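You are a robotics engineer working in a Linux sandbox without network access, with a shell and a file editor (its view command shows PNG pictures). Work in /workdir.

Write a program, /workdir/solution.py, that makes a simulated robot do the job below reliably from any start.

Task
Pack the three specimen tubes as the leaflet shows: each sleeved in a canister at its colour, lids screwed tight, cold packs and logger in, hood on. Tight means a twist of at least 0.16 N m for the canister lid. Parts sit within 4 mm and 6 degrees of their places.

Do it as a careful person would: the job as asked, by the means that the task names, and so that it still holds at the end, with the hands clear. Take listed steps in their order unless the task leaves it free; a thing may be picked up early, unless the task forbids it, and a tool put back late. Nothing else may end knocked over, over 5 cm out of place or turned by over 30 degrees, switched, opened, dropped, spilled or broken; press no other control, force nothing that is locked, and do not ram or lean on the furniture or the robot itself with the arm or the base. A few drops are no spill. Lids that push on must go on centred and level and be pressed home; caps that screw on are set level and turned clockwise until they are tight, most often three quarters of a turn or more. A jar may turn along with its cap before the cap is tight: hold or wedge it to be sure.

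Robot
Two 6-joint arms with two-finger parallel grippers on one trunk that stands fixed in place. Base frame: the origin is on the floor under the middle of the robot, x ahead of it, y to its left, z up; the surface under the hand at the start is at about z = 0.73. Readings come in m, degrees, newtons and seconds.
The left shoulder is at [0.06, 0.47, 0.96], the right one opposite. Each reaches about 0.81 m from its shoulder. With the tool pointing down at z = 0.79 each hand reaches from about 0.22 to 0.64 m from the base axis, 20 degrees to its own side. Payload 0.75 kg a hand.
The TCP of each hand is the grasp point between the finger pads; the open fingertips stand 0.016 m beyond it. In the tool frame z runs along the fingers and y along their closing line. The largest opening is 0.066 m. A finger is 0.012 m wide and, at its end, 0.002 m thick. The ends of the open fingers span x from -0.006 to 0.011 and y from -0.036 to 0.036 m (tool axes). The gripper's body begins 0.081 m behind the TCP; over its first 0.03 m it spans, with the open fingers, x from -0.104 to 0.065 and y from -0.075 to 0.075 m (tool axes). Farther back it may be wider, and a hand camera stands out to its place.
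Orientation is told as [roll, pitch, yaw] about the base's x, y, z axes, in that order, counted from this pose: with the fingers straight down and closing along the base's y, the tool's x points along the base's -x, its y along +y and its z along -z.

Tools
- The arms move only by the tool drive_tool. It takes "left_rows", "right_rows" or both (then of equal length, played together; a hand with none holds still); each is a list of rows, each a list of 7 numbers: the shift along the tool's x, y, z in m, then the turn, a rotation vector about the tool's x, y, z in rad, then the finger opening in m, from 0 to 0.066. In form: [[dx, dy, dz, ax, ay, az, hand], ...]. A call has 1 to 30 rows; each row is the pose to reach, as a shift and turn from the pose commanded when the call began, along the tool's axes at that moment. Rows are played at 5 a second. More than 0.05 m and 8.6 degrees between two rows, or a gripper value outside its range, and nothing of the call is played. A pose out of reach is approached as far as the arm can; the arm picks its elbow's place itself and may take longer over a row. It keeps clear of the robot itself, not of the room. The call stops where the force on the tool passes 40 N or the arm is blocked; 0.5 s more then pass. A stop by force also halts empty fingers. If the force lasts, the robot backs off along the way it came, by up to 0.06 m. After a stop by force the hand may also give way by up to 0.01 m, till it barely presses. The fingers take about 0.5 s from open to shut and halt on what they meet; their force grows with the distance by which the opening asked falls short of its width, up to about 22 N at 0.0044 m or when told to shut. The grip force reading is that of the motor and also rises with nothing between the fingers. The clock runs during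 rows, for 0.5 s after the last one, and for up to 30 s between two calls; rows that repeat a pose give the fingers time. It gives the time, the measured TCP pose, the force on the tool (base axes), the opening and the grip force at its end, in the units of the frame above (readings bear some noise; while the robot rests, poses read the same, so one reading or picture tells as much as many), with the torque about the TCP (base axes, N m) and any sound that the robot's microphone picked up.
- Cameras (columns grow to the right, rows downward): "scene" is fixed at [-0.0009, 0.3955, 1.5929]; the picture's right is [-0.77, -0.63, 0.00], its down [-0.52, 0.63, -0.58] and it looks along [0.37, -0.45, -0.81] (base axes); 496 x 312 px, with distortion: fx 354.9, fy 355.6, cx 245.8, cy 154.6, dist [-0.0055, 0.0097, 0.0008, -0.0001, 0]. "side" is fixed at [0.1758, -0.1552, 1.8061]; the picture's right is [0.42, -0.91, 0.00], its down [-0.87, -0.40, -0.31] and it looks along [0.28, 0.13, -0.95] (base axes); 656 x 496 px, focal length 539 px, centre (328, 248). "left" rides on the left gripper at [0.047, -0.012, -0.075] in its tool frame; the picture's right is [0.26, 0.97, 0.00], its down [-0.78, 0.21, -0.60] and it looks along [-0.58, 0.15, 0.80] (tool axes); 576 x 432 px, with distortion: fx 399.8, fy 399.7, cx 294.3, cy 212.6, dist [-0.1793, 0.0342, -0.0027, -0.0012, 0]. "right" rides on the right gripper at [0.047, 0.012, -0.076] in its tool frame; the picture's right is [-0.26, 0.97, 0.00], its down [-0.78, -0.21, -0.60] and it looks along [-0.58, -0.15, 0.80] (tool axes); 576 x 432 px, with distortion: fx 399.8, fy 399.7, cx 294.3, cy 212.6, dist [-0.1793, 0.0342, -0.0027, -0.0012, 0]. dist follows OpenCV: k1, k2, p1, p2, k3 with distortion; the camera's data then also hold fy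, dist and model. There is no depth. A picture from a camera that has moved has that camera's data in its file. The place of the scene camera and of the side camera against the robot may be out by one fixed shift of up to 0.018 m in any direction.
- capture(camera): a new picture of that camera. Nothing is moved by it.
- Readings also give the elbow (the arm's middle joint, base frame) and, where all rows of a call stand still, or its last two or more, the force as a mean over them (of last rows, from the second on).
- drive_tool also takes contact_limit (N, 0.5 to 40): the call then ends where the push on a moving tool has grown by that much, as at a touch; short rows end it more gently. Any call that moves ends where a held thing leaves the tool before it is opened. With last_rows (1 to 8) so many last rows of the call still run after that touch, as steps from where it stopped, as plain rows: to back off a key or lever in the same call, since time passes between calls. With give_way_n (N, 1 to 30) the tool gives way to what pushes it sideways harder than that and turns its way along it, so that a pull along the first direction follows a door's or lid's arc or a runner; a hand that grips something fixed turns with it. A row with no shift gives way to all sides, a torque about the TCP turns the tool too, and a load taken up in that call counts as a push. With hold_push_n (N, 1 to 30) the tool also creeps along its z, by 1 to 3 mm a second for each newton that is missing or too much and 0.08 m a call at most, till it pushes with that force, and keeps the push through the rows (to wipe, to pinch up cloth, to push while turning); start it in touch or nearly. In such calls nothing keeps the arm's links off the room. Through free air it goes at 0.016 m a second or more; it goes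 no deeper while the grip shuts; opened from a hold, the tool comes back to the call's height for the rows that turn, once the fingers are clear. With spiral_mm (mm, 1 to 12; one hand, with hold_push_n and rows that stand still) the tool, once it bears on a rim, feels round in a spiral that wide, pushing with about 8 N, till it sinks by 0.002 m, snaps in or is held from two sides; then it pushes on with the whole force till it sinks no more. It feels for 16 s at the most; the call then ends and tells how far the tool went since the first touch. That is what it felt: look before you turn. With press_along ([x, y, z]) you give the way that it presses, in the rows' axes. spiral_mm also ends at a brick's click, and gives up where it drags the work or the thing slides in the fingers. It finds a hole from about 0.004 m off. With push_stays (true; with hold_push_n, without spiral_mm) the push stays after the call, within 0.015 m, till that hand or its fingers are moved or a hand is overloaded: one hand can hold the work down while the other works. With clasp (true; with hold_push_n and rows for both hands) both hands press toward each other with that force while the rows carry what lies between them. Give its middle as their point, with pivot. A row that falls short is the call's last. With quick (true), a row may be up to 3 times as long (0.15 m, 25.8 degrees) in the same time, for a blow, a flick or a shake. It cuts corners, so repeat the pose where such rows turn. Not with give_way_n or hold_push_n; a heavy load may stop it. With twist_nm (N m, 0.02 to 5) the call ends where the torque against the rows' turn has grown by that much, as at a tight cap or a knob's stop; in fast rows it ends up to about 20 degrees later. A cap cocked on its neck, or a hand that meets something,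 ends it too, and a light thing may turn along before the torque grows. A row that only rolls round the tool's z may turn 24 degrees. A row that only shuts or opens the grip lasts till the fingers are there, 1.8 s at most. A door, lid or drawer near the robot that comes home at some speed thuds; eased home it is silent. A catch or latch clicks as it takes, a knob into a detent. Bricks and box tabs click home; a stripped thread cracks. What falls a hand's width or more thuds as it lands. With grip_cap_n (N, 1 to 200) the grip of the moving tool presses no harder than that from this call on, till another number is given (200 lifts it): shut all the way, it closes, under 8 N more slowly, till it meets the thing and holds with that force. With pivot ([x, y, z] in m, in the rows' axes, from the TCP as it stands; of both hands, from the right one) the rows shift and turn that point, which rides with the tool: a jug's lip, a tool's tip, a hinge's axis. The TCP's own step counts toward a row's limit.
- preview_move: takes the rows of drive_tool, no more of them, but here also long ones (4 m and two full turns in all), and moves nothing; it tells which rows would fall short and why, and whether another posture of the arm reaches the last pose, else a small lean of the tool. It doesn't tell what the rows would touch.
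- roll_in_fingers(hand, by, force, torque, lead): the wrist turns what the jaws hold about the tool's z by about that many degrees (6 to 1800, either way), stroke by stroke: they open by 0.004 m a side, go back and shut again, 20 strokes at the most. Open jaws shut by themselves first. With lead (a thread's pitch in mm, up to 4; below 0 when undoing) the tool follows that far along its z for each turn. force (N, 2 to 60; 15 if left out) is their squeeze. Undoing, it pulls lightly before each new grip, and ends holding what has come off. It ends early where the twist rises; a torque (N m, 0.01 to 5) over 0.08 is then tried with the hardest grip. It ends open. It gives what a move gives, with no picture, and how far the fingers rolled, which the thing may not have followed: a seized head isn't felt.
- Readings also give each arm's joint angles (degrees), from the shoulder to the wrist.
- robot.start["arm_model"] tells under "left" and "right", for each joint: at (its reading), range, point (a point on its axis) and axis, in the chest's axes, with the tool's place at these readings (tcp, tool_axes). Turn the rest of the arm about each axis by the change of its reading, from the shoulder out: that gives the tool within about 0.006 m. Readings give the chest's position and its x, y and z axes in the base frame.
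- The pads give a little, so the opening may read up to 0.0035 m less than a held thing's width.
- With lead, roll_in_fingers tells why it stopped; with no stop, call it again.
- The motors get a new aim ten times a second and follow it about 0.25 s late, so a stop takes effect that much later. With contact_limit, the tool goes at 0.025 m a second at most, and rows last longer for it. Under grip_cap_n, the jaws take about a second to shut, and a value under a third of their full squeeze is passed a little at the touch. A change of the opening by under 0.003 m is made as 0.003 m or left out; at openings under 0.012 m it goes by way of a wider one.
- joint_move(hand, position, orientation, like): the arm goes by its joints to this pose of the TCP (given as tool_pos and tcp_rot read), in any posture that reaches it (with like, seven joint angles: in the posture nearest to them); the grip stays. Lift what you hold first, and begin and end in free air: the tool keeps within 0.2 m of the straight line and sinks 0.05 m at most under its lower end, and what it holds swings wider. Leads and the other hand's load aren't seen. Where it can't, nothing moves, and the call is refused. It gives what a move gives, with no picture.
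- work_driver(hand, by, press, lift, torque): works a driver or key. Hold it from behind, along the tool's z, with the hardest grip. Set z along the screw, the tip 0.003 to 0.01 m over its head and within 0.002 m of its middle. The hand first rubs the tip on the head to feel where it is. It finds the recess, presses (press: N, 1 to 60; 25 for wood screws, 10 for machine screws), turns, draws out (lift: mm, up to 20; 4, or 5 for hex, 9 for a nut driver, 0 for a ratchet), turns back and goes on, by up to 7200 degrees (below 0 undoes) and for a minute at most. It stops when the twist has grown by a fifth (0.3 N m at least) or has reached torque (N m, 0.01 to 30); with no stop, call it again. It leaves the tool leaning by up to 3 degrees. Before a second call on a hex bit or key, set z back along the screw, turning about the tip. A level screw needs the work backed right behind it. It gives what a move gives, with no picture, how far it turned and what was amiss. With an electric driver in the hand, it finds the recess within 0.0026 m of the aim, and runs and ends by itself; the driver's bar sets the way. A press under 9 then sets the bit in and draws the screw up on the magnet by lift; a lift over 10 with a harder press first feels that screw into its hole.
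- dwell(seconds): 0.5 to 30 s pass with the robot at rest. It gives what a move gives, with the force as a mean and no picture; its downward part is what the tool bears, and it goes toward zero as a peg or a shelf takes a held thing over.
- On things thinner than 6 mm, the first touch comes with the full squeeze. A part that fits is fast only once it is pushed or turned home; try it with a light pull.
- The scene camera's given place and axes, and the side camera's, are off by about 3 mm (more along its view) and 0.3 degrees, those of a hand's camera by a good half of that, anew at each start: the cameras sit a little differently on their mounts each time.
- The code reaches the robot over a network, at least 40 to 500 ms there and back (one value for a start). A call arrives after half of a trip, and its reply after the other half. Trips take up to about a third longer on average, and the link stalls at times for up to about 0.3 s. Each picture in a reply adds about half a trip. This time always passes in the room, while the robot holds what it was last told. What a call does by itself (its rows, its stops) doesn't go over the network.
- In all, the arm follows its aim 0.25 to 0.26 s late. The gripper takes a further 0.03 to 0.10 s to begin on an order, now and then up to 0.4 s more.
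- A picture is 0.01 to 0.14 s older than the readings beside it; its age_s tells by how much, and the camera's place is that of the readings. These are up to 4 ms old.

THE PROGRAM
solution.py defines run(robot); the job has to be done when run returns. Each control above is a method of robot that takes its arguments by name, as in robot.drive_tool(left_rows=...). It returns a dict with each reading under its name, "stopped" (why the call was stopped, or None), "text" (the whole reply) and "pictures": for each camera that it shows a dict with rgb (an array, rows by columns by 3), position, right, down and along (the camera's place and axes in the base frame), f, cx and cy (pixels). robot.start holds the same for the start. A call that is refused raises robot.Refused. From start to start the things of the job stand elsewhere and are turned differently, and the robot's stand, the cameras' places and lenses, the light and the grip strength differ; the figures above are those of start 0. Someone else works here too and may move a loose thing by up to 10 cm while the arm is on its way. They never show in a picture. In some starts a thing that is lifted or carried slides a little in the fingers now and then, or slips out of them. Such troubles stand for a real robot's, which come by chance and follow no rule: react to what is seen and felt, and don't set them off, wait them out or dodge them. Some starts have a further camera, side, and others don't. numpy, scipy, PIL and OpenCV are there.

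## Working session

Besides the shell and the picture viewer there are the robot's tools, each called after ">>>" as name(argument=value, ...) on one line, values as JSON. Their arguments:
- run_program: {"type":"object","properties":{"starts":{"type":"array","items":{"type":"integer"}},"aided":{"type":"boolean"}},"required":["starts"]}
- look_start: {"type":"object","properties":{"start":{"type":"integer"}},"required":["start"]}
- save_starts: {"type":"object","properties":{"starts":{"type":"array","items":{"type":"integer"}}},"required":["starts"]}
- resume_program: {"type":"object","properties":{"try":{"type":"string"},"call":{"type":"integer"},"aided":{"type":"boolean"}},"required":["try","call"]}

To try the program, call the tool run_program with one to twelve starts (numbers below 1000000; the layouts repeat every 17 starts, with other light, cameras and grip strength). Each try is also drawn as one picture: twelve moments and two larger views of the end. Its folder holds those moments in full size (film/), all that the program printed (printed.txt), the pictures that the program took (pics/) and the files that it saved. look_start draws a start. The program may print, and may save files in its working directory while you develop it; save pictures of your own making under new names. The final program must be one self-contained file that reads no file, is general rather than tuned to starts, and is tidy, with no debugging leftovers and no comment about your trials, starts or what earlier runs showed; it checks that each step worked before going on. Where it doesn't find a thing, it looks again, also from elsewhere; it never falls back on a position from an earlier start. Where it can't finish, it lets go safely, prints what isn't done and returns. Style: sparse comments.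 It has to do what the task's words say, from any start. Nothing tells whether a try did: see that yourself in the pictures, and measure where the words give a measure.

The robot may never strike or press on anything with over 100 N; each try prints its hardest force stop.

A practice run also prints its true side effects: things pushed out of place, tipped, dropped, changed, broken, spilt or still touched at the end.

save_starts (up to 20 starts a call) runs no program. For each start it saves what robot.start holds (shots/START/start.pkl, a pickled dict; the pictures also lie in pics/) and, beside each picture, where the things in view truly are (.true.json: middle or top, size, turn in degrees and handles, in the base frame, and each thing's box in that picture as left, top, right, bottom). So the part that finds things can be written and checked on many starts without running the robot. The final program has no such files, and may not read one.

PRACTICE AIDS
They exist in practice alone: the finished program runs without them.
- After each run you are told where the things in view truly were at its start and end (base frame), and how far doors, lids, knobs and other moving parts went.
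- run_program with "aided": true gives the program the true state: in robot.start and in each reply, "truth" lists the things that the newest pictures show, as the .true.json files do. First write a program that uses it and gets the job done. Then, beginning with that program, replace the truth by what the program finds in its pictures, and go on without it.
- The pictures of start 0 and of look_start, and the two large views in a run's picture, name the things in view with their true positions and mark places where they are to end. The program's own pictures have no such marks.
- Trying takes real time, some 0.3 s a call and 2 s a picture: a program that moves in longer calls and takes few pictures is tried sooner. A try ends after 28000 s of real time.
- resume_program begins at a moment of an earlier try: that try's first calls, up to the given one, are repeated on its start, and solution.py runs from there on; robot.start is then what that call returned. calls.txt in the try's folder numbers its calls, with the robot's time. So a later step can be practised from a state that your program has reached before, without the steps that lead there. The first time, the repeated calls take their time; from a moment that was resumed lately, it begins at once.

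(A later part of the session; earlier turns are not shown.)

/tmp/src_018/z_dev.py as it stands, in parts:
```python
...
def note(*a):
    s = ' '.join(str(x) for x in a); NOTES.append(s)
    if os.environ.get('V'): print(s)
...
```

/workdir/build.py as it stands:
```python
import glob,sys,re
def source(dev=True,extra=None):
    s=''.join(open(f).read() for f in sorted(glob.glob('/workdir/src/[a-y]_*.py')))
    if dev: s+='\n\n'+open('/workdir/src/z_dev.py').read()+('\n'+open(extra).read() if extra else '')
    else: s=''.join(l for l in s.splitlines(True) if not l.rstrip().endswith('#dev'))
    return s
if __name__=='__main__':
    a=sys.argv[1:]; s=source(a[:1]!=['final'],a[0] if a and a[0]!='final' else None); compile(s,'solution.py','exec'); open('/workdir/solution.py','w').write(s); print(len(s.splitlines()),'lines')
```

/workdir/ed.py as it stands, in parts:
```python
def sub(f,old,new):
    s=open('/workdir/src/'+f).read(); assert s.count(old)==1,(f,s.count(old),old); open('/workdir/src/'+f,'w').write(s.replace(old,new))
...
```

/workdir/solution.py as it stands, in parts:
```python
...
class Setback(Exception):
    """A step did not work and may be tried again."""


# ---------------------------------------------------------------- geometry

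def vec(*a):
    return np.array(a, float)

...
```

```bash
cd /workdir && sed -n 1,360p src/g_job.py
```

```text
# ---------------------------------------------------------------- looking about and moving

SIDES = (np.array([[-0.22, 0.15], [0.12, 0.49]]), np.array([[-0.25, -0.53], [0.08, -0.05]]))
NEEDED = {LID: 3, CANISTER: 3, SLEEVE: 3, **{kind: 1 for kind in TUBES.values()}, HOOD: 1, PACK: 4, LOGGER: 1}


def from_direction(direction, distance):
    """A taste for views along a direction and from a distance."""
    return lambda views, far, q: 6 * between(views, unit(direction)) ** 2 + ((far - distance) / 0.1) ** 2


def check(stopped):
    if stopped:
        raise Setback(stopped)


class Scout:
    """Moves the arms through free air and finds the parts."""

    def __init__(self, robot):
        world, score = find_bench(Picture(robot.start['pictures']['scene']))
        note('bench', show(world), round(score, 2))  #dev
        self.arms = self.left, self.right = [Arm(robot, name, world) for name in ('left', 'right')]
        self.left.other, self.right.other = self.right, self.left
        self.sight = Sight()
        self.planner = Planner(self.sight, self.arms)
        self.missing, self.misgrips, self.jams = [], 0, 0

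    def move(self, arm, goal, margin=0.02):
        """Goes to joint angles through free air; the other arm makes way, or leaves a margin free round the goal."""
        if np.isnan(goal).any():
            raise Setback(f'out of the {arm.name} arm\'s reach')
        for to_park in (arm.other, arm, arm.other, None):
            if self.travel(arm, goal, margin):
                return
            if to_park and self.travel(to_park, to_park.home) and to_park is not arm:
                margin = min(margin, 0.02)
        raise Setback(f'no free way for the {arm.name} arm')

    def travel(self, arm, goal, margin=0.02):
        """Goes to joint angles if the way is free."""
        if norm(goal - arm.q) > (0.03 if goal is arm.home else 0):
            arm.regain_track()
            rows = self.planner.route(arm, goal, margin)
            if rows is None:
                return False
            note('move', arm.name, len(rows), goal / DEG)  #dev
            check(arm.play(rows, free=True))
        return True

    def park(self, arm):
        self.move(arm, arm.home)

    def view(self, arm, target, taste):
        q = next(self.planner.vantages(arm, target, taste), None)
        if q is None:
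            raise Setback(f'no view for the {arm.name} hand')
        if not arm.part:
            arm.opening = FULL_OPEN
        self.move(arm, q)
        return self.sight.look(arm)

    def calibrate(self, arm):
        """Looks at the tray with the wrist in several postures."""
        pics = []
        for q4, q5, q6 in ((0, 80, 50), (35, 70, 10), (-25, 60, 100), (0, 100, -10), (20, 90, 80), (-30, 80, 30)):
            wrist = vec(q4 * -arm.side, q5, q6 * -arm.side) * DEG

            def taste(views, far, q):
                return (2 * between(views, -EZ) ** 2 + ((far - 0.28) / 0.1) ** 2
                        + 2 * norm((q[..., 3:] - wrist) * (1, 1.5, 0.8)) ** 2)

            pics.append(self.view(arm, vec(-0.02, 0.03 * arm.side, 0.05), taste))
            note('calibrate', arm.name, pics[-1].sure, round(pics[-1].support, 2), arm.q / DEG)  #dev
            if sum(pic.sure for pic in pics) == 4:
                return [pic for pic in pics if pic.sure]
        raise Setback(f'the {arm.name} camera does not find the tray')

    def scan(self, box, slant=vec(0, 0, 0), arm=None):
        """Pictures from above that between them show all of an area."""
        cells = grid(*(np.linspace(a, b, int((b - a) / 0.03) + 2) for a, b in box.T), [0.04])
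        around = cells[:, None] + grid((-0.025, 0.025), (-0.025, 0.025), [0])
        near = norm(cells[:, None] - cells) < 0.1
        need, pics = np.ones(len(cells)), []
        while len(pics) < 7 and (near @ need).max() > (2.5 if pics else 0):
            k = (near @ need * need).argmax()
            target = np.average(cells, 0, near[k] * need)
            hand = arm or (self.left if target[1] > 0 else self.right)
            pic = self.view(hand, target, from_direction(slant - EZ, 0.35))
            eye = pic.T[:3, 3]
            hidden = trace(pic.screens, eye, unit(around.reshape(-1, 3) - eye))[2].reshape(-1, 4) >= 0
            need[(pic.within(pic.project(around)) & ~hidden).all(1)] = 0
            need[near[k]] *= 0.7
            pics.append(pic)
        return pics

    def lack(self, kind):
        return NEEDED[kind] - sum(part.kind is kind for part in self.sight.parts)

    def hunt(self, kinds, pics, box=ZONE, tumbled=True):
        """Adds the parts that are lacking: first those in their racks, then standing, lying and tumbled ones."""
        sight = self.sight
        stages = [lambda kind: sight.hunt_at_home(kind, self.lack(kind), pics),
                  lambda kind: sight.hunt(kind, self.lack(kind), pics, kind.ups[:1], box),
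                  lambda kind: sight.hunt(kind, self.lack(kind), pics, kind.ups[1:], box),
                  lambda kind: sight.hunt_tumbled(kind, pics, box) if tumbled and kind is not HOOD else []]
        for stage, kind in itertools.product(stages, kinds):
            for part in stage(kind) if self.lack(kind) else ():
                note('found', kind.name, show(part.T), round(part.merit, 2))  #dev
                sight.turn_about(part, pics)

    def survey(self):
        """Calibrates both arms and finds what there is; returns the colours of the pockets."""
        self.park(self.left)
        of_tray, pics = [], []
        for arm, side in ((self.right, SIDES[1]), (self.left, SIDES[0])):
            of_tray += self.calibrate(arm)
            pics += self.scan(side, arm=arm)
            self.park(arm)
        labels = self.sight.read_labels(of_tray)
        self.hunt(NEEDED, pics, tumbled=False)
        self.search()
        self.planner.unseen = []
        return labels

    def search(self):
        """Looks for lacking parts all over the bench, from several directions."""
        halves = np.clip(ZONE, (-1, -0.02), (1, 1)), np.clip(ZONE, (-1, -1), (1, 0.02))
        for slant, half in itertools.product((vec(0, 0, 0), vec(0.3, 0, 0), vec(-0.1, 0.3, 0)), halves):
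            lacking = [kind for kind in NEEDED if self.lack(kind)]
            if lacking:
                note('search', [kind.name for kind in lacking], half.ravel())  #dev
                self.hunt(lacking, self.scan(half, slant), half + [[-0.03], [0.03]], tumbled=slant.any())

    def lose(self, part):
        note('lose', part.kind.name, show(part.T))  #dev
        self.sight.parts.remove(part)
        self.missing.append(part)

    def views_of(self, target, slant=vec(0, 0.35, 0), distance=0.25):
        """Close pictures of a place from two directions."""
        arm = self.left if target[1] > 0 else self.right
        return [self.view(arm, target, from_direction(vec(0.15, 0, -1) + way, distance)) for way in (-slant, slant)]

    def inspect(self, part):
        """Makes sure of how a part lies from close by; one on its side is seen from its ends or from its sides."""
        kind, pics = part.kind, []
        for _ in range(2):
            axis = part.T[:3, 2]
            slant = axis * (1, 1, 0) if kind.round else 0.7 * np.cross(axis, EZ)
            pics += self.views_of(part.at, slant) if abs(axis[2]) < 0.7 else self.views_of(part.at)
            self.sight.parts.remove(part)
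            part = self.sight.reconsider(part, pics)
            note('inspect', kind.name, part and (show(part.T), round(part.merit, 2)))  #dev
            if not part:
                return
            self.sight.turn_about(part, pics)
            if np.all(part.odds[1:] < -0.5) and abs(axis @ part.T[:3, 2]) > 0.8:
                break
        part.vague = False

    def find_again(self):
        """Looks for the lost parts: below where they were last, round about, and then everywhere."""
        while self.missing:
            lost = self.missing[0]
            box = np.clip(lost.at[:2] + [[-0.12], [0.12]], *ZONE)
            extra = 0.12 if lost.kind is HOOD else 0.0
            self.planner.unseen = [Body(slab(*(box.T + (-extra, extra)) / MM, 0, 135 if extra else 100, SLATE))]
            try:
                if self.lack(lost.kind):
                    below = np.r_[lost.at[:2], min(lost.at[2], ground(lost.at) + 0.03)]
                    pics = self.views_of(below, distance=0.25 + extra)
                    if not self.sight.hunt_below(lost, pics):
                        self.hunt([lost.kind], pics + self.scan(box), box + [[-0.03], [0.03]])
                        self.search()
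            finally:
                self.planner.unseen = []
            self.missing.pop(0)


# ---------------------------------------------------------------- handling the parts

SQUEEZE = {SLEEVE: 10}
ELBOW_ROOM = 0.09
SLIPS = ((0, 7), (10, 0), (-10, 0), (0, 14), (20, 4), (-20, 4), (0, 21), (33, 4), (-33, 4))
SEATED = covariance((1, 1, 3), 1.5)
NUDGED = covariance((0.8, 0.8, 0.2), (0.15, 0.15, 0.4))
SLEEVE_SEAT, TUBE_SEAT, LID_SET, LID_TIGHT = 28, 34, 81.8, 76.5
THREAD_TURN, TWIST, LID_OPENING = 720 * DEG, 0.25, 0.062


def held_doubt(tool, part):
    """How a part may sit in the fingers: it slides along the pads and pivots between them."""
    R = tool[:3, :3]
    J = np.hstack([np.vstack([R, 0 * R]), twists(R.T, tool[:3, 3], part.at)])
    return J @ covariance((2.5, 1.2, 2.5), (1.2, 4, 1.5)) @ J.T


def held_fit(sight, part, pics, tool, beliefs):
    """Fits a held part from where it is believed to be, and from where it may have slid or swung to."""
    starts = beliefs + [shifted(turned(beliefs[-1], tool[:3, 3], rot(tool[:3, 1] * pivot * DEG)), -slide * MM * EZ)
                        for pivot, slide in SLIPS]
    return sight.best_fit(part, pics, starts, held_doubt(tool, part), 0.04 if len(pics) > 1 else 0.15)


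def seat(place, kind, floor, R=EYE):
    return pose(vec(*place, floor) * MM + kind.half * EZ, R)


class Handler(Scout):
    """Picks parts up, passes them on and puts them in."""

    def grasp(self, arm, part, way):
        """Shuts the fingers and checks that the part is between them."""
        arm.set_fingers(0, SQUEEZE.get(part.kind, 200))
        note('grasp', part.kind.name, round(arm.width / MM, 1))  #dev
        if not -0.005 < arm.width - way.width < 0.003:
            arm.set_fingers(way.opening)
            return False
        tool = arm.tool()
        part.T = shifted(part.T, tool[:3, 1] * (tool[:3, 1] @ (tool[:3, 3] - part.at)))
        arm.take(part)
        return True

    def measure(self, arm, pics):
        """Finds from pictures how the part sits in the hand; returns how far its foot was from where it was thought."""
        part, tool = arm.part, arm.tool()
        before = part.T
        beliefs = [before] if arm.hold is arm.first_hold else [before, tool @ arm.first_hold]
        merit = held_fit(self.sight, part, pics, tool, beliefs)
        note('measure', part.kind.name, len(pics), round(merit, 2), part.seen, mmdeg(gap(part.T, before)), show(part.T))  #dev
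        if merit < (0.2 if len(pics) > 1 else 0.45):
            part.T = before
        flipped = merit > 0.35 and self.sight.turn_about(part, pics)
        arm.take(part)
        if flipped:
            arm.first_hold = arm.hold
            raise Setback(f'the {part.kind.name} is the other way round')
        if merit < (0.28 if len(pics) > 1 else 0.19) and part.seen > 60 and part.kind is not HOOD and self.misgrips < 2:
            self.misgrips += 1
            self.set_down(arm)
            raise Setback(f'the {part.kind.name} did not sit in the fingers as it should')
        return norm(apply(part.T - before, -part.kind.half * EZ))

    def straddle(self, arm, part, T):
        """Comes down round a part as wide as the fingers open: one goes first and pushes it clear of the other.

        The one that is nearer to the table's edge leads if it can.
        """
        found = []
        for outward in (T[:3, 1], -T[:3, 1]):
            tip = apply(T, FINGERTIP) + FULL_OPEN / 2 * outward
            rolled = shifted(turned(T, tip, rot(unit(np.cross(EZ, outward)) * 8.5 * DEG)), 0.001 * EZ)
            poses = [shifted(rolled, d) for d in (0.004 * outward + 0.016 * EZ, 0.004 * outward, -0.0015 * outward)]
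            poses += [shifted(T, d) for d in (-0.004 * outward, -0.004 * (outward + EZ))]
            path = arm.trail(poses, 0.005)
            if arm.reaches(path):
                room = clearance(*arm.spheres(arm.solve(np.array(poses[:3])), FULL_OPEN),
                                 [p for p in self.sight.parts if p is not part] + RACKS, 0.006).min()
                found.append((over((0.006 - room) / 0.002) + np.clip(tip[0] / MM - TABLE_FRONT, 0, 100) / 20, path))
        note('straddle', [round(float(f[0]), 1) for f in found])  #dev
        if not found:
            raise Setback(f'no room for the {arm.name} hand at the {part.kind.name}')
        check(arm.play(min(found, key=lambda f: f[0])[1]))
        return arm.miss(T, FINGERTIP)[2] > -0.002

    def pick(self, part, way):
        arm, planned = way.arm, part.T
        arm.opening = way.opening
        back = self.planner.way_back(arm, way.T @ way.grip, way.opening, part)
        self.move(arm, arm.solve(back), ELBOW_ROOM)
        pic = self.sight.look(arm)
        merit = self.sight.merit(part, [pic], SHIFTED)
        note('pick', part.kind.name, arm.name, round(merit, 2), part.seen, mmdeg(gap(part.T, planned)), show(part.T), 'tilt', round(between((way.T @ way.grip)[:3, 2], -EZ) / DEG))  #dev
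        if merit < 0.25:
            part.T = planned
        if part.seen > 20 and (merit < 0.25 or self.sight.has_slid(part, pic)):
            self.lose(part)
            raise Setback(f'the {part.kind.name} is no longer where it was')
        for other in self.sight.gone(pic):
            self.lose(other)
        if self.missing:
            raise Setback('something has been moved')
        T = part.T @ inv(planned) @ way.T @ way.grip
        if way.width < FULL_OPEN - 0.003:
            check(arm.glide(T, 0.01, free=True))
            around = True
        else:
            around = self.straddle(arm, part, T)
        note('at grip', mmdeg(gap(arm.tool(), T)), arm.force)  #dev
        if not (around and self.grasp(arm, part, way)):
            self.lose(part)
            arm.glide(back)
            raise Setback(f'missed the {part.kind.name}')
        check(arm.glide(shifted(arm.tool(), (way.goal.depth + HOVER) * EZ), 0.01))
        self.measure(arm, [self.sight.look(arm)])

    def hand_over(self, part, way):
        giver, taker = way.arm.other, way.arm
        self.move(giver, giver.solve(way.T @ inv(giver.hold)), 0.04)
        taker.opening = way.opening
        self.move(taker, taker.solve(backed(part.T @ way.grip, 0.06)), 0.004)
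        self.measure(giver, [self.sight.look(taker), self.sight.look(giver)])
        back = taker.tool()
        check(taker.glide(part.T @ way.grip, 0.008, free=True))
        if not self.grasp(taker, part, way):
            taker.glide(back)
            raise Setback(f'missed the {part.kind.name} in the other hand')
        giver.give_up()
        giver.set_fingers(giver.width + 0.014)
        start = giver.tool()
        for length in (0.06, 0.075, 0.09):
            check(giver.glide(backed(start, length)))
            room = clearance(apply(giver.tool(), finger_points(giver.width)), 0.0, [part])
            note('  gave', round(room / MM), giver.force)  #dev
            if room > 0.006:
                break
        self.measure(taker, [self.sight.look(taker), self.sight.look(giver)])

    def post_watcher(self, arm, target, postures):
        """Brings the other hand's camera to where it sees target from the side; False if it can't get there."""
        closing = unit(arm.tool()[:3, 1] * (1, 1, 0))
        watcher, distance = arm.other, 0.14 + 1.3 * arm.part.shape.radius

        def taste(views, far, q):
            across = 1 - (unit(views * (1, 1, 0)) @ closing) ** 2
            return 8 * (between(views, -EZ) - 55 * DEG) ** 2 + 1.2 * across + ((far - distance) / 0.1) ** 2

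        watcher.opening = FULL_OPEN
        bodies = [body for q in postures for body in arm.bodies(q)]
        return any(self.travel(watcher, q) for q in self.planner.vantages(watcher, target, taste, bodies))

    def put(self, part, way):
        """Lowers the part into its place under the eyes of both hands, and lets go."""
        arm, goal, kind = way.arm, way.goal, part.kind

        def tool_at(height, aside=0):
            """The tool's pose with the part so high above its seat."""
            shift = (height - way.rise) * goal.way_out(way.T) + goal.drift(kind) + aside
            return shifted(way.T, shift) @ inv(arm.hold)

        def sinks(height, aside=0):
            stopped = arm.glide(tool_at(height, aside), 0.005)
            short = arm.miss(tool_at(height, aside), apply(arm.hold, -kind.half * EZ))
            note('  down to', round(height / MM), 'miss', short / MM, arm.force, stopped)  #dev
            if stopped and 'left the tool' in stopped:
                raise Setback(stopped)
            return not stopped and short[2] > -0.006

        def enters(aside):
            check(arm.settle(tool_at(goal.snug + 0.006, aside), apply(arm.hold, -kind.half * EZ)))
            return sinks(max(way.rise, goal.snug - 0.013), aside)

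        hover, watched = goal.depth + HOVER, False
        if goal.inside:
            self.move(arm, arm.solve(tool_at(hover)), 0.03)
            postures = [arm.q, arm.solve(tool_at(way.rise)), arm.solve(backed(tool_at(way.rise), 0.04))]
            watched = self.post_watcher(arm, goal.mouth(kind) + 0.015 * EZ, postures)
```

```bash
cd /workdir && sed -n 361,720p src/g_job.py
```

```text
        if not watched:
            self.move(arm, arm.solve(tool_at(hover)), ELBOW_ROOM)
        eyes = [arm, arm.other] if watched else [arm]
        note('put', kind.name, arm.name, len(eyes), show(way.T), 'rise', round(way.rise / MM), 'tilt', round(between(tool_at(0)[:3, 2], -EZ) / DEG))  #dev
        for attempt in range(3):
            for _ in range(3):
                pics = [self.sight.look(eye) for eye in eyes]
                if goal.inside in self.sight.parts:
                    self.sight.follow(goal.inside, pics, NUDGED)
                    note('  inside', show(goal.inside.T))  #dev
                if self.measure(arm, pics) < 0.003:
                    break
                check(arm.glide(tool_at(hover), free=True))
            around = 0.0018 * rz((np.arange(4) * 90 + 45 * attempt) * DEG)[:, :, 0]
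            if any(enters(aside) for aside in [0, *around[:4 * attempt]]):
                if way.rise >= goal.snug - 0.013 or sinks(way.rise):
                    break
            check(arm.glide(tool_at(hover)))
            arm.regain_track()
        else:
            self.jams += 1
            if self.jams % 2 == 0 and (kind.stands or kind is HOOD):
                self.set_down(arm)
            raise Setback(f'the {kind.name} does not go in')
        part.goal = goal
        self.let_go(arm, way.opening)
        self.locate(part, [self.sight.look(eye) for eye in eyes], way.rise)

    def let_go(self, arm, opening):
        part = arm.part
        arm.set_fingers(opening)
        arm.give_up()
        check(arm.glide(self.planner.way_back(arm, arm.tool(), opening, part, shy=True)))

    def locate(self, part, pics, highest):
        """Finds a part that was left at its goal, or up to some height above it."""
        left, seated = part.T, part.goal.seated(part)
        starts = [shifted(seated, height * EZ) for height in np.arange(0, highest + 0.012, 0.007)] + [left]
        merit = self.sight.best_fit(part, pics, starts, SEATED)
        note('left', part.kind.name, round(merit, 2), part.seen, mmdeg(gap(part.T, seated)))  #dev
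        if merit < 0.4 or not part.goal.holds(part):
            merit = self.sight.best_fit(part, pics + self.views_of(part.at), starts, SEATED)
            note('left again', part.kind.name, round(merit, 2), part.seen, mmdeg(gap(part.T, seated)))  #dev
        if merit < 0.27:
            part.T = left
            self.lose(part)
            raise Setback(f'the {part.kind.name} is not where it was left')

    def press(self, part):
        """Pushes a part that stands proud of its seat down with the shut fingertips."""
        top, travel = apply(part.T, part.kind.half * np.sign(part.T[2, 2]) * EZ), part.goal.offset(part)[1]
        arm, arm.opening, (above, down) = self.planner.poke(part, [top + 0.03 * EZ, top - travel * EZ])
        self.move(arm, arm.solve(above), ELBOW_ROOM)
        arm.glide(shifted(down, -0.005 * EZ), 0.006)
        note('press', part.kind.name, round(travel / MM), arm.miss(down, FINGERTIP) / MM, arm.force)  #dev
        check(arm.glide(above))
        self.locate(part, self.views_of(part.at), travel)

    def shove(self, part, shift):
        """Slides a lying part with a fingertip."""
        way = unit(shift)
        face = part.at - np.abs(way @ part.T[:3, :3]) @ part.shape.hi * way + 0.002 * EZ
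        face[2] = max(face[2], ground(face - 0.006 * way) + 0.005)
        points = [face - 0.022 * way + 0.03 * EZ, face - 0.022 * way, face + shift - 0.006 * way]
        arm, arm.opening, (above, start, _) = self.planner.poke(part, points, (0, 1, -1))
        fingers = apply(shifted(start, np.arange(30)[:, None] * MM * way), finger_points(arm.opening))
        end = shifted(start, shift + np.argmax(clearance(fingers, 0.0, [part]) < 0.5 * MM) * MM * way)
        note('shove', shift / MM, arm.name, arm.opening, show(start), mmdeg(gap(end, start)))  #dev
        self.move(arm, arm.solve(above), ELBOW_ROOM)
        self.lose(part)
        off = shifted(end, -0.006 * way)
        check(arm.play(arm.trail([start, end, off, shifted(off, 0.035 * EZ)], 0.006)))

    def stand_up(self, part):
        """Draws the top of a leaning cold pack back over its foot with the shut fingertips."""
        lean = part.T[:3, 2] * np.sign(part.T[2, 2])
        top = part.at + PACK.half * lean + 0.003 * unit(EZ - lean[2] * lean)
        arm, arm.opening, (above, _) = self.planner.poke(part, [top + 0.03 * EZ, top])
        lower = shifted(above, -np.arange(40)[:, None] * MM * EZ)
        touch = lower[np.argmax(clearance(apply(lower, finger_points(0)), 0.0, [part]) < 0)]
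        arc = [shifted(touch, (unit(lean + share * (EZ - lean)) - lean) * (0.06, 0.06, 0.035) - 0.006 * EZ)
               for share in (0, 0.35, 0.7, 1)]
        note('stand up', arm.name, show(part.T), show(touch), round(between(touch[:3, 2], -EZ) / DEG))  #dev
        self.move(arm, arm.solve(above), ELBOW_ROOM)
        self.lose(part)
        check(arm.play(arm.trail(arc + [shifted(arc[-1], 0.03 * EZ)], 0.005)))

    def recover(self, bumped):
        """After a setback: notes what has left the fingers or may have been hit, and lifts the hands clear."""
        for arm in self.arms:
            part = arm.part
            if part:
                arm.set_fingers(0, SQUEEZE.get(part.kind, 200))
                if arm.width < 0.008:
                    arm.give_up()
                    self.lose(part)
            elif arm.adrift and bumped:
                spheres = arm.spheres(arm.q, arm.width)
                for near in [p for p in self.sight.parts if not p.placed and not p.holder]:
                    if clearance(*spheres, [near]) < 0.03:
                        self.lose(near)
            if arm.adrift:
                T = self.planner.raised(arm, arm.q, 0.05)
                if T is not None:
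                    arm.glide(T)

    def persist(self, action, *args, tries=8):
        """Repeats an action until it gives a result; gives up after so many setbacks."""
        for _ in range(4 * tries):
            try:
                self.find_again()
                result = action(*args)
                if result:
                    return result
            except Setback as setback:
                note('SETBACK', setback)  #dev
                tries -= 1
                self.recover(bumped='force' in str(setback) or 'blocked' in str(setback))
                if not tries:
                    raise
        raise Setback('no progress')

    def bring(self, kind, goal, rank=lambda part: abs(part.at[1]), tries=8):
        """Takes a loose part of a kind to a goal, and returns it once it sits there."""
        barred, pressed, shoved, chosen = [], [], [], []

        def order(part):
            return not part.holder, norm((part.at - goal.T[:3, 3])[:2]) > 0.06, part not in chosen, rank(part)

        def advance():
            loose = sorted((p for p in self.sight.parts if p.kind is kind and not p.placed), key=order)
            if not loose:
                self.search()
                raise Setback(f'no {kind.name} is to be seen')
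            part = loose[0]
            if not part.holder:
                for vague in (p for p in loose if p.vague):
                    return self.inspect(vague)
                beside, above, _ = goal.offset(part)
                if goal.holds(part):
                    part.goal, part.placed = goal, True
                    return part
                if beside < 0.008 and 0 < above < goal.snug - 0.004 and not kind.stands and len(pressed) < 2:
                    part.goal = goal
                    pressed.append(part)
                    return self.press(part)
                shift = self.planner.slide_for(part)
                if shift is not None and len(shoved) <= len(barred) + 1:
                    shoved.append(part)
                    return self.shove(part, shift)
            for part in loose[:1] if part.holder else loose:
                plan = self.planner.plan(part, goal, barred)
                if plan.take:
                    chosen[:] = [part]
                    return self.carry_out(part, plan, barred)
            self.loosen(loose)
            raise Setback(f'no {kind.name} can be brought')

        self.planner.slack, self.misgrips, self.jams = 0.0, 0, 0
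        return self.persist(advance, tries=tries)

    def loosen(self, parts):
        """When no part can be brought: allows tighter grips, has the parts looked at anew, and then shifts one."""
        self.planner.slack += 0.0015
        level = round(self.planner.slack / 0.0015)
        part = parts[level % len(parts)]
        if level == 1:
            for each in parts:
                each.vague = not each.holder
        elif parts[0].holder:
            self.set_down(parts[0].holder)
        elif part.kind is PACK and abs(part.T[2, 1]) > 0.85:
            self.shove(part, self.planner.escape_for(part))
        elif part.kind is PACK and abs(part.T[2, 1]) > 0.3:
            self.stand_up(part)

    def carry_out(self, part, plan, barred):
        """Does the next stage of a plan; a grip that fails is added to barred."""
        note('plan', part.kind.name, round(plan.cost, 1), 'held' * bool(part.holder), 'meet' if plan.meet else 'goal' if plan.leave.goal.inside else 'spot')  #dev
        try:
            if not part.holder:
                self.pick(part, plan.take)
            elif plan.meet:
                self.hand_over(part, plan.meet)
            else:
                self.put(part, plan.leave)
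        except Setback:
            barred.append(plan.take)
            raise

    def set_down(self, arm):
        """Lowers what a hand holds onto the freest place that it reaches, whichever way up it is, and lets go."""
        part = arm.part
        T = self.planner.lay_down(arm)
        self.move(arm, arm.solve(shifted(T, 0.03 * EZ)), ELBOW_ROOM)
        arm.glide(T, 0.006)
        self.let_go(arm, min(arm.width + 0.014, FULL_OPEN))
        self.lose(part)


# ---------------------------------------------------------------- the job

class Packer(Handler):
    """Does the steps of the leaflet."""

    def __init__(self, robot):
        super().__init__(robot)
        self.labels, self.canisters, self.sleeves = [], [], []

    def twist(self, arm, path, limit):
        """Plays a stroke in short calls; returns why it ended early, or None."""
        for rows in np.array_split(path, len(path) // 8 + 1):
            stopped = arm.play(rows, slight=0.5 * DEG, twist_nm=limit)
            if stopped or abs(arm.moment[2]) > limit + 0.1:
                return stopped or 'the torque is high'
        return None

    def turn(self, lid, angle):
        """Turns a lid clockwise by an angle, or back if that is negative; returns the turn and if it met resistance."""
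        arm, tools = self.planner.stroke(lid)
        tools = tools[:int(abs(angle) / STROKE_STEP) + 2][::1 if angle > 0 else -1]
        arm.opening = LID_OPENING
        self.park(arm.other)
        self.move(arm, arm.solve(shifted(tools[0], STROKE_LIFT * EZ)))
        planned = lid.at
        self.sight.follow(lid, [self.sight.look(arm)], SEATED)
        tools = shifted(tools, (lid.at - planned) * (1, 1, 0))
        forth, back = arm.solve(shifted(tools[1:], -0.004 * np.sign(angle) * EZ)), arm.solve(tools[-2::-1])
        if np.isnan(forth + back).any():
            raise Setback('the lid is out of reach')
        check(arm.settle(tools[0]))
        done, stopped = 0.0, None
        while not stopped and done < abs(angle):
            if done:
                check(arm.play(back))
            arm.set_fingers(0)
            start = arm.tool()
            gripped = abs(arm.width - 0.051) < 0.005
            stopped = self.twist(arm, forth, TWIST if angle > 0 else 2 * TWIST) if gripped else 'missed the lid'
            done += max(abs(gap(arm.tool(), start)[5]), DEG)
            note('stroke', arm.name, 'tilt', round(between(start[:3, 2], -EZ) / DEG), round(done / DEG), round(arm.width / MM, 1), mmdeg(gap(arm.tool(), start))[:3], arm.moment, (stopped or '')[:60])  #dev
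            arm.set_fingers(LID_OPENING)
        check(arm.glide(shifted(arm.tool(), STROKE_LIFT * EZ)))
        self.sight.best_fit(lid, [self.sight.look(arm)], [shifted(lid.T, -k * MM * EZ) for k in (0, 3, 6)], SEATED, 0)
        note('lid', show(lid.T))  #dev
        if stopped and 'torque' not in stopped:
            raise Setback(stopped)
        return done, bool(stopped)

    def close(self, canister):
        """Sets a lid on a canister and screws it down until it withstands the twist from a fresh grip."""
        goal = Goal(seat(canister.at[:2] / MM, LID, LID_SET), 0.042, 0.0, canister, snug=0.009)
        for _ in range(3):
            lid, total, firm = self.bring(LID, goal), 0.0, False
            while total < 1.6 * THREAD_TURN:
                angle = 30 * DEG if firm else max(THREAD_TURN - total, 0) + 90 * DEG
                done, firm = self.persist(self.turn, lid, angle, tries=3)
                total += done
                if firm and done < 25 * DEG:
                    if total > 0.85 * THREAD_TURN or lid.at[2] - LID.half < (LID_TIGHT + 1.5) * MM:
                        return
                    break
            self.persist(self.turn, lid, -min(total, THREAD_TURN) - 60 * DEG, tries=3)
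            lid.placed = False
            self.persist(self.take_off, lid)
        raise Setback('the lid does not screw down')

    def take_off(self, lid):
        plan = self.planner.plan(lid, lid.goal)
        if not plan.take:
            raise Setback('the lid cannot be taken off')
        self.pick(lid, plan.take)
        return True

    def find_parts(self):
        self.labels = self.persist(self.survey, tries=3)[::-1]

    def pack_canisters(self):
        for place in POCKETS[::-1]:
            goal = Goal(seat(place, CANISTER, TRAY_FLOOR), 0.035, 0.012, self.sight.tray)
            self.canisters.append(self.bring(CANISTER, goal))

    def pack_sleeves(self):
        for canister in self.canisters:
            goal = Goal(seat(canister.at[:2] / MM, SLEEVE, SLEEVE_SEAT), 0.063, 0.02, canister)
            self.sleeves.append(self.bring(SLEEVE, goal))

    def pack_tubes(self):
        for sleeve, colour in zip(self.sleeves, self.labels):
            self.bring(TUBES[colour], Goal(seat(sleeve.at[:2] / MM, TUBES[colour], TUBE_SEAT), 0.07, 0.02, sleeve))

    def close_canisters(self):
        for canister in self.canisters:
            self.close(canister)

    def pack_cold_packs(self):
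        for place in sorted(SLOTS, key=lambda p: (-p[1], -p[0])):
            goal = Goal(seat(place, PACK, TRAY_FLOOR, ACROSS), 0.035, 0.024, self.sight.tray, lean=True)
            self.bring(PACK, goal, lambda part: abs(part.T[2, 2]) > 0.5)

    def pack_logger(self):
        self.bring(LOGGER, Goal(seat(LOGGER_SLOT, LOGGER, TRAY_FLOOR, ACROSS), 0.035, 0.02, self.sight.tray))

    def put_hood_on(self):
        self.bring(HOOD, Goal(seat((0, 0), HOOD, LEDGE, ACROSS.T), 0.09, 0.0, self.sight.tray, snug=0.015))

    def withdraw(self, arm):
        if arm.part:
            self.set_down(arm)
        self.missing = []
        self.park(arm)
        return True


STEPS = {'finding the parts': Packer.find_parts,
         'canisters in the pockets': Packer.pack_canisters,
         'sleeves in the canisters': Packer.pack_sleeves,
         'tubes in the sleeves': Packer.pack_tubes,
         'lids screwed tight': Packer.close_canisters,
         'cold packs in': Packer.pack_cold_packs,
         'logger in': Packer.pack_logger,
         'hood on': Packer.put_hood_on}


def run(robot):
    packer, to_do = Packer(robot), list(STEPS)
    try:
        while to_do:
            note('STEP', to_do[0])  #dev
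            STEPS[to_do[0]](packer)
            to_do.pop(0)
        print('Packed: all steps are done.')
    except Setback as setback:
        print(f'Stopped ({setback}). Not done: {", ".join(to_do)}.')
    packer.missing = []
    for arm in packer.arms:
        try:
            packer.persist(packer.withdraw, arm, tries=2)
        except Setback as setback:
            print(f'The {arm.name} arm stays where it is: {setback}.')
```

```bash
cd /workdir && export OMP_NUM_THREADS=1 && cat > /tmp/e1.py <<'EOF'
from ed import *
sub('a_kin','''    """A step did not work and may be tried again."""

''','''    """A step did not work and may be tried again."""


# A fit or a plan that breaks down numerically counts as a setback, too.
TROUBLES = (Setback, ValueError, LookupError)

''')
sub('g_job','''            except Setback as setback:
                note('SETBACK', setback)  #dev
''','''            except TROUBLES as setback:
                note('SETBACK', setback, '' if isinstance(setback, Setback) else 'CRASH ' + __import__('traceback').format_exc())  #dev
''')
sub('g_job','''    except Setback as setback:
        print(f'Stopped''','''    except TROUBLES as setback:
        print(f'Stopped''')
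sub('g_job','''        except Setback as setback:
            print(f'The {arm''','''        except TROUBLES as setback:
            print(f'The {arm''')
EOF
cat ed.py; PYTHONPATH=. python /tmp/e1.py && python build.py && grep -n "TROUBLES" solution.py; sed -n 10,24p solution.py
```

```text
def sub(f,old,new):
    s=open('/workdir/src/'+f).read(); assert s.count(old)==1,(f,s.count(old),old); open('/workdir/src/'+f,'w').write(s.replace(old,new))
def cut(f,a,b,new):
    s=open('/workdir/src/'+f).read(); i=s.index(a); j=s.index(b,i) if b else len(s); open('/workdir/src/'+f,'w').write(s[:i]+new+s[j:])
import cv2
import numpy as np
from scipy.spatial.transform import Rotation

DEG, MM = math.pi / 180, 0.001
EYE = np.eye(3)
EX, EY, EZ = EYE


class Setback(Exception):
    """A step did not work and may be tried again."""


# ---------------------------------------------------------------- geometry

Traceback (most recent call last):
  File "/tmp/e1.py", line 2, in <module>
    sub('a_kin','''    """A step did not work and may be tried again."""
    ~~~^^^^^^^^^^^^^^^^^^^^^^^^^^^^^^^^^^^^^^^^^^^^^^^^^^^^^^^^^^^^^^^^^
    
    
    ...<5 lines>...
    
    
    ''')
    ^^^^
  File "/workdir/ed.py", line 2, in sub
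    s=open('/workdir/src/'+f).read(); assert s.count(old)==1,(f,s.count(old),old); open('/workdir/src/'+f,'w').write(s.replace(old,new))
      ~~~~^^^^^^^^^^^^^^^^^^^
FileNotFoundError: [Errno 2] No such file or directory: '/workdir/src/a_kin'
```

```bash
cd /workdir && export OMP_NUM_THREADS=1 && sed -i "s/'a_kin'/'a_kin.py'/; s/'g_job'/'g_job.py'/g" /tmp/e1.py && PYTHONPATH=. python /tmp/e1.py && python build.py && grep -n "TROUBLES" solution.py; sed -n 16,26p solution.py
```

```text
2754 lines
24:TROUBLES = (Setback, ValueError, LookupError)
2464:            except TROUBLES as setback:
2682:    except TROUBLES as setback:
2688:        except TROUBLES as setback:
EX, EY, EZ = EYE


class Setback(Exception):
    """A step did not work and may be tried again."""


# A fit or a plan that breaks down numerically counts as a setback, too.
TROUBLES = (Setback, ValueError, LookupError)
```

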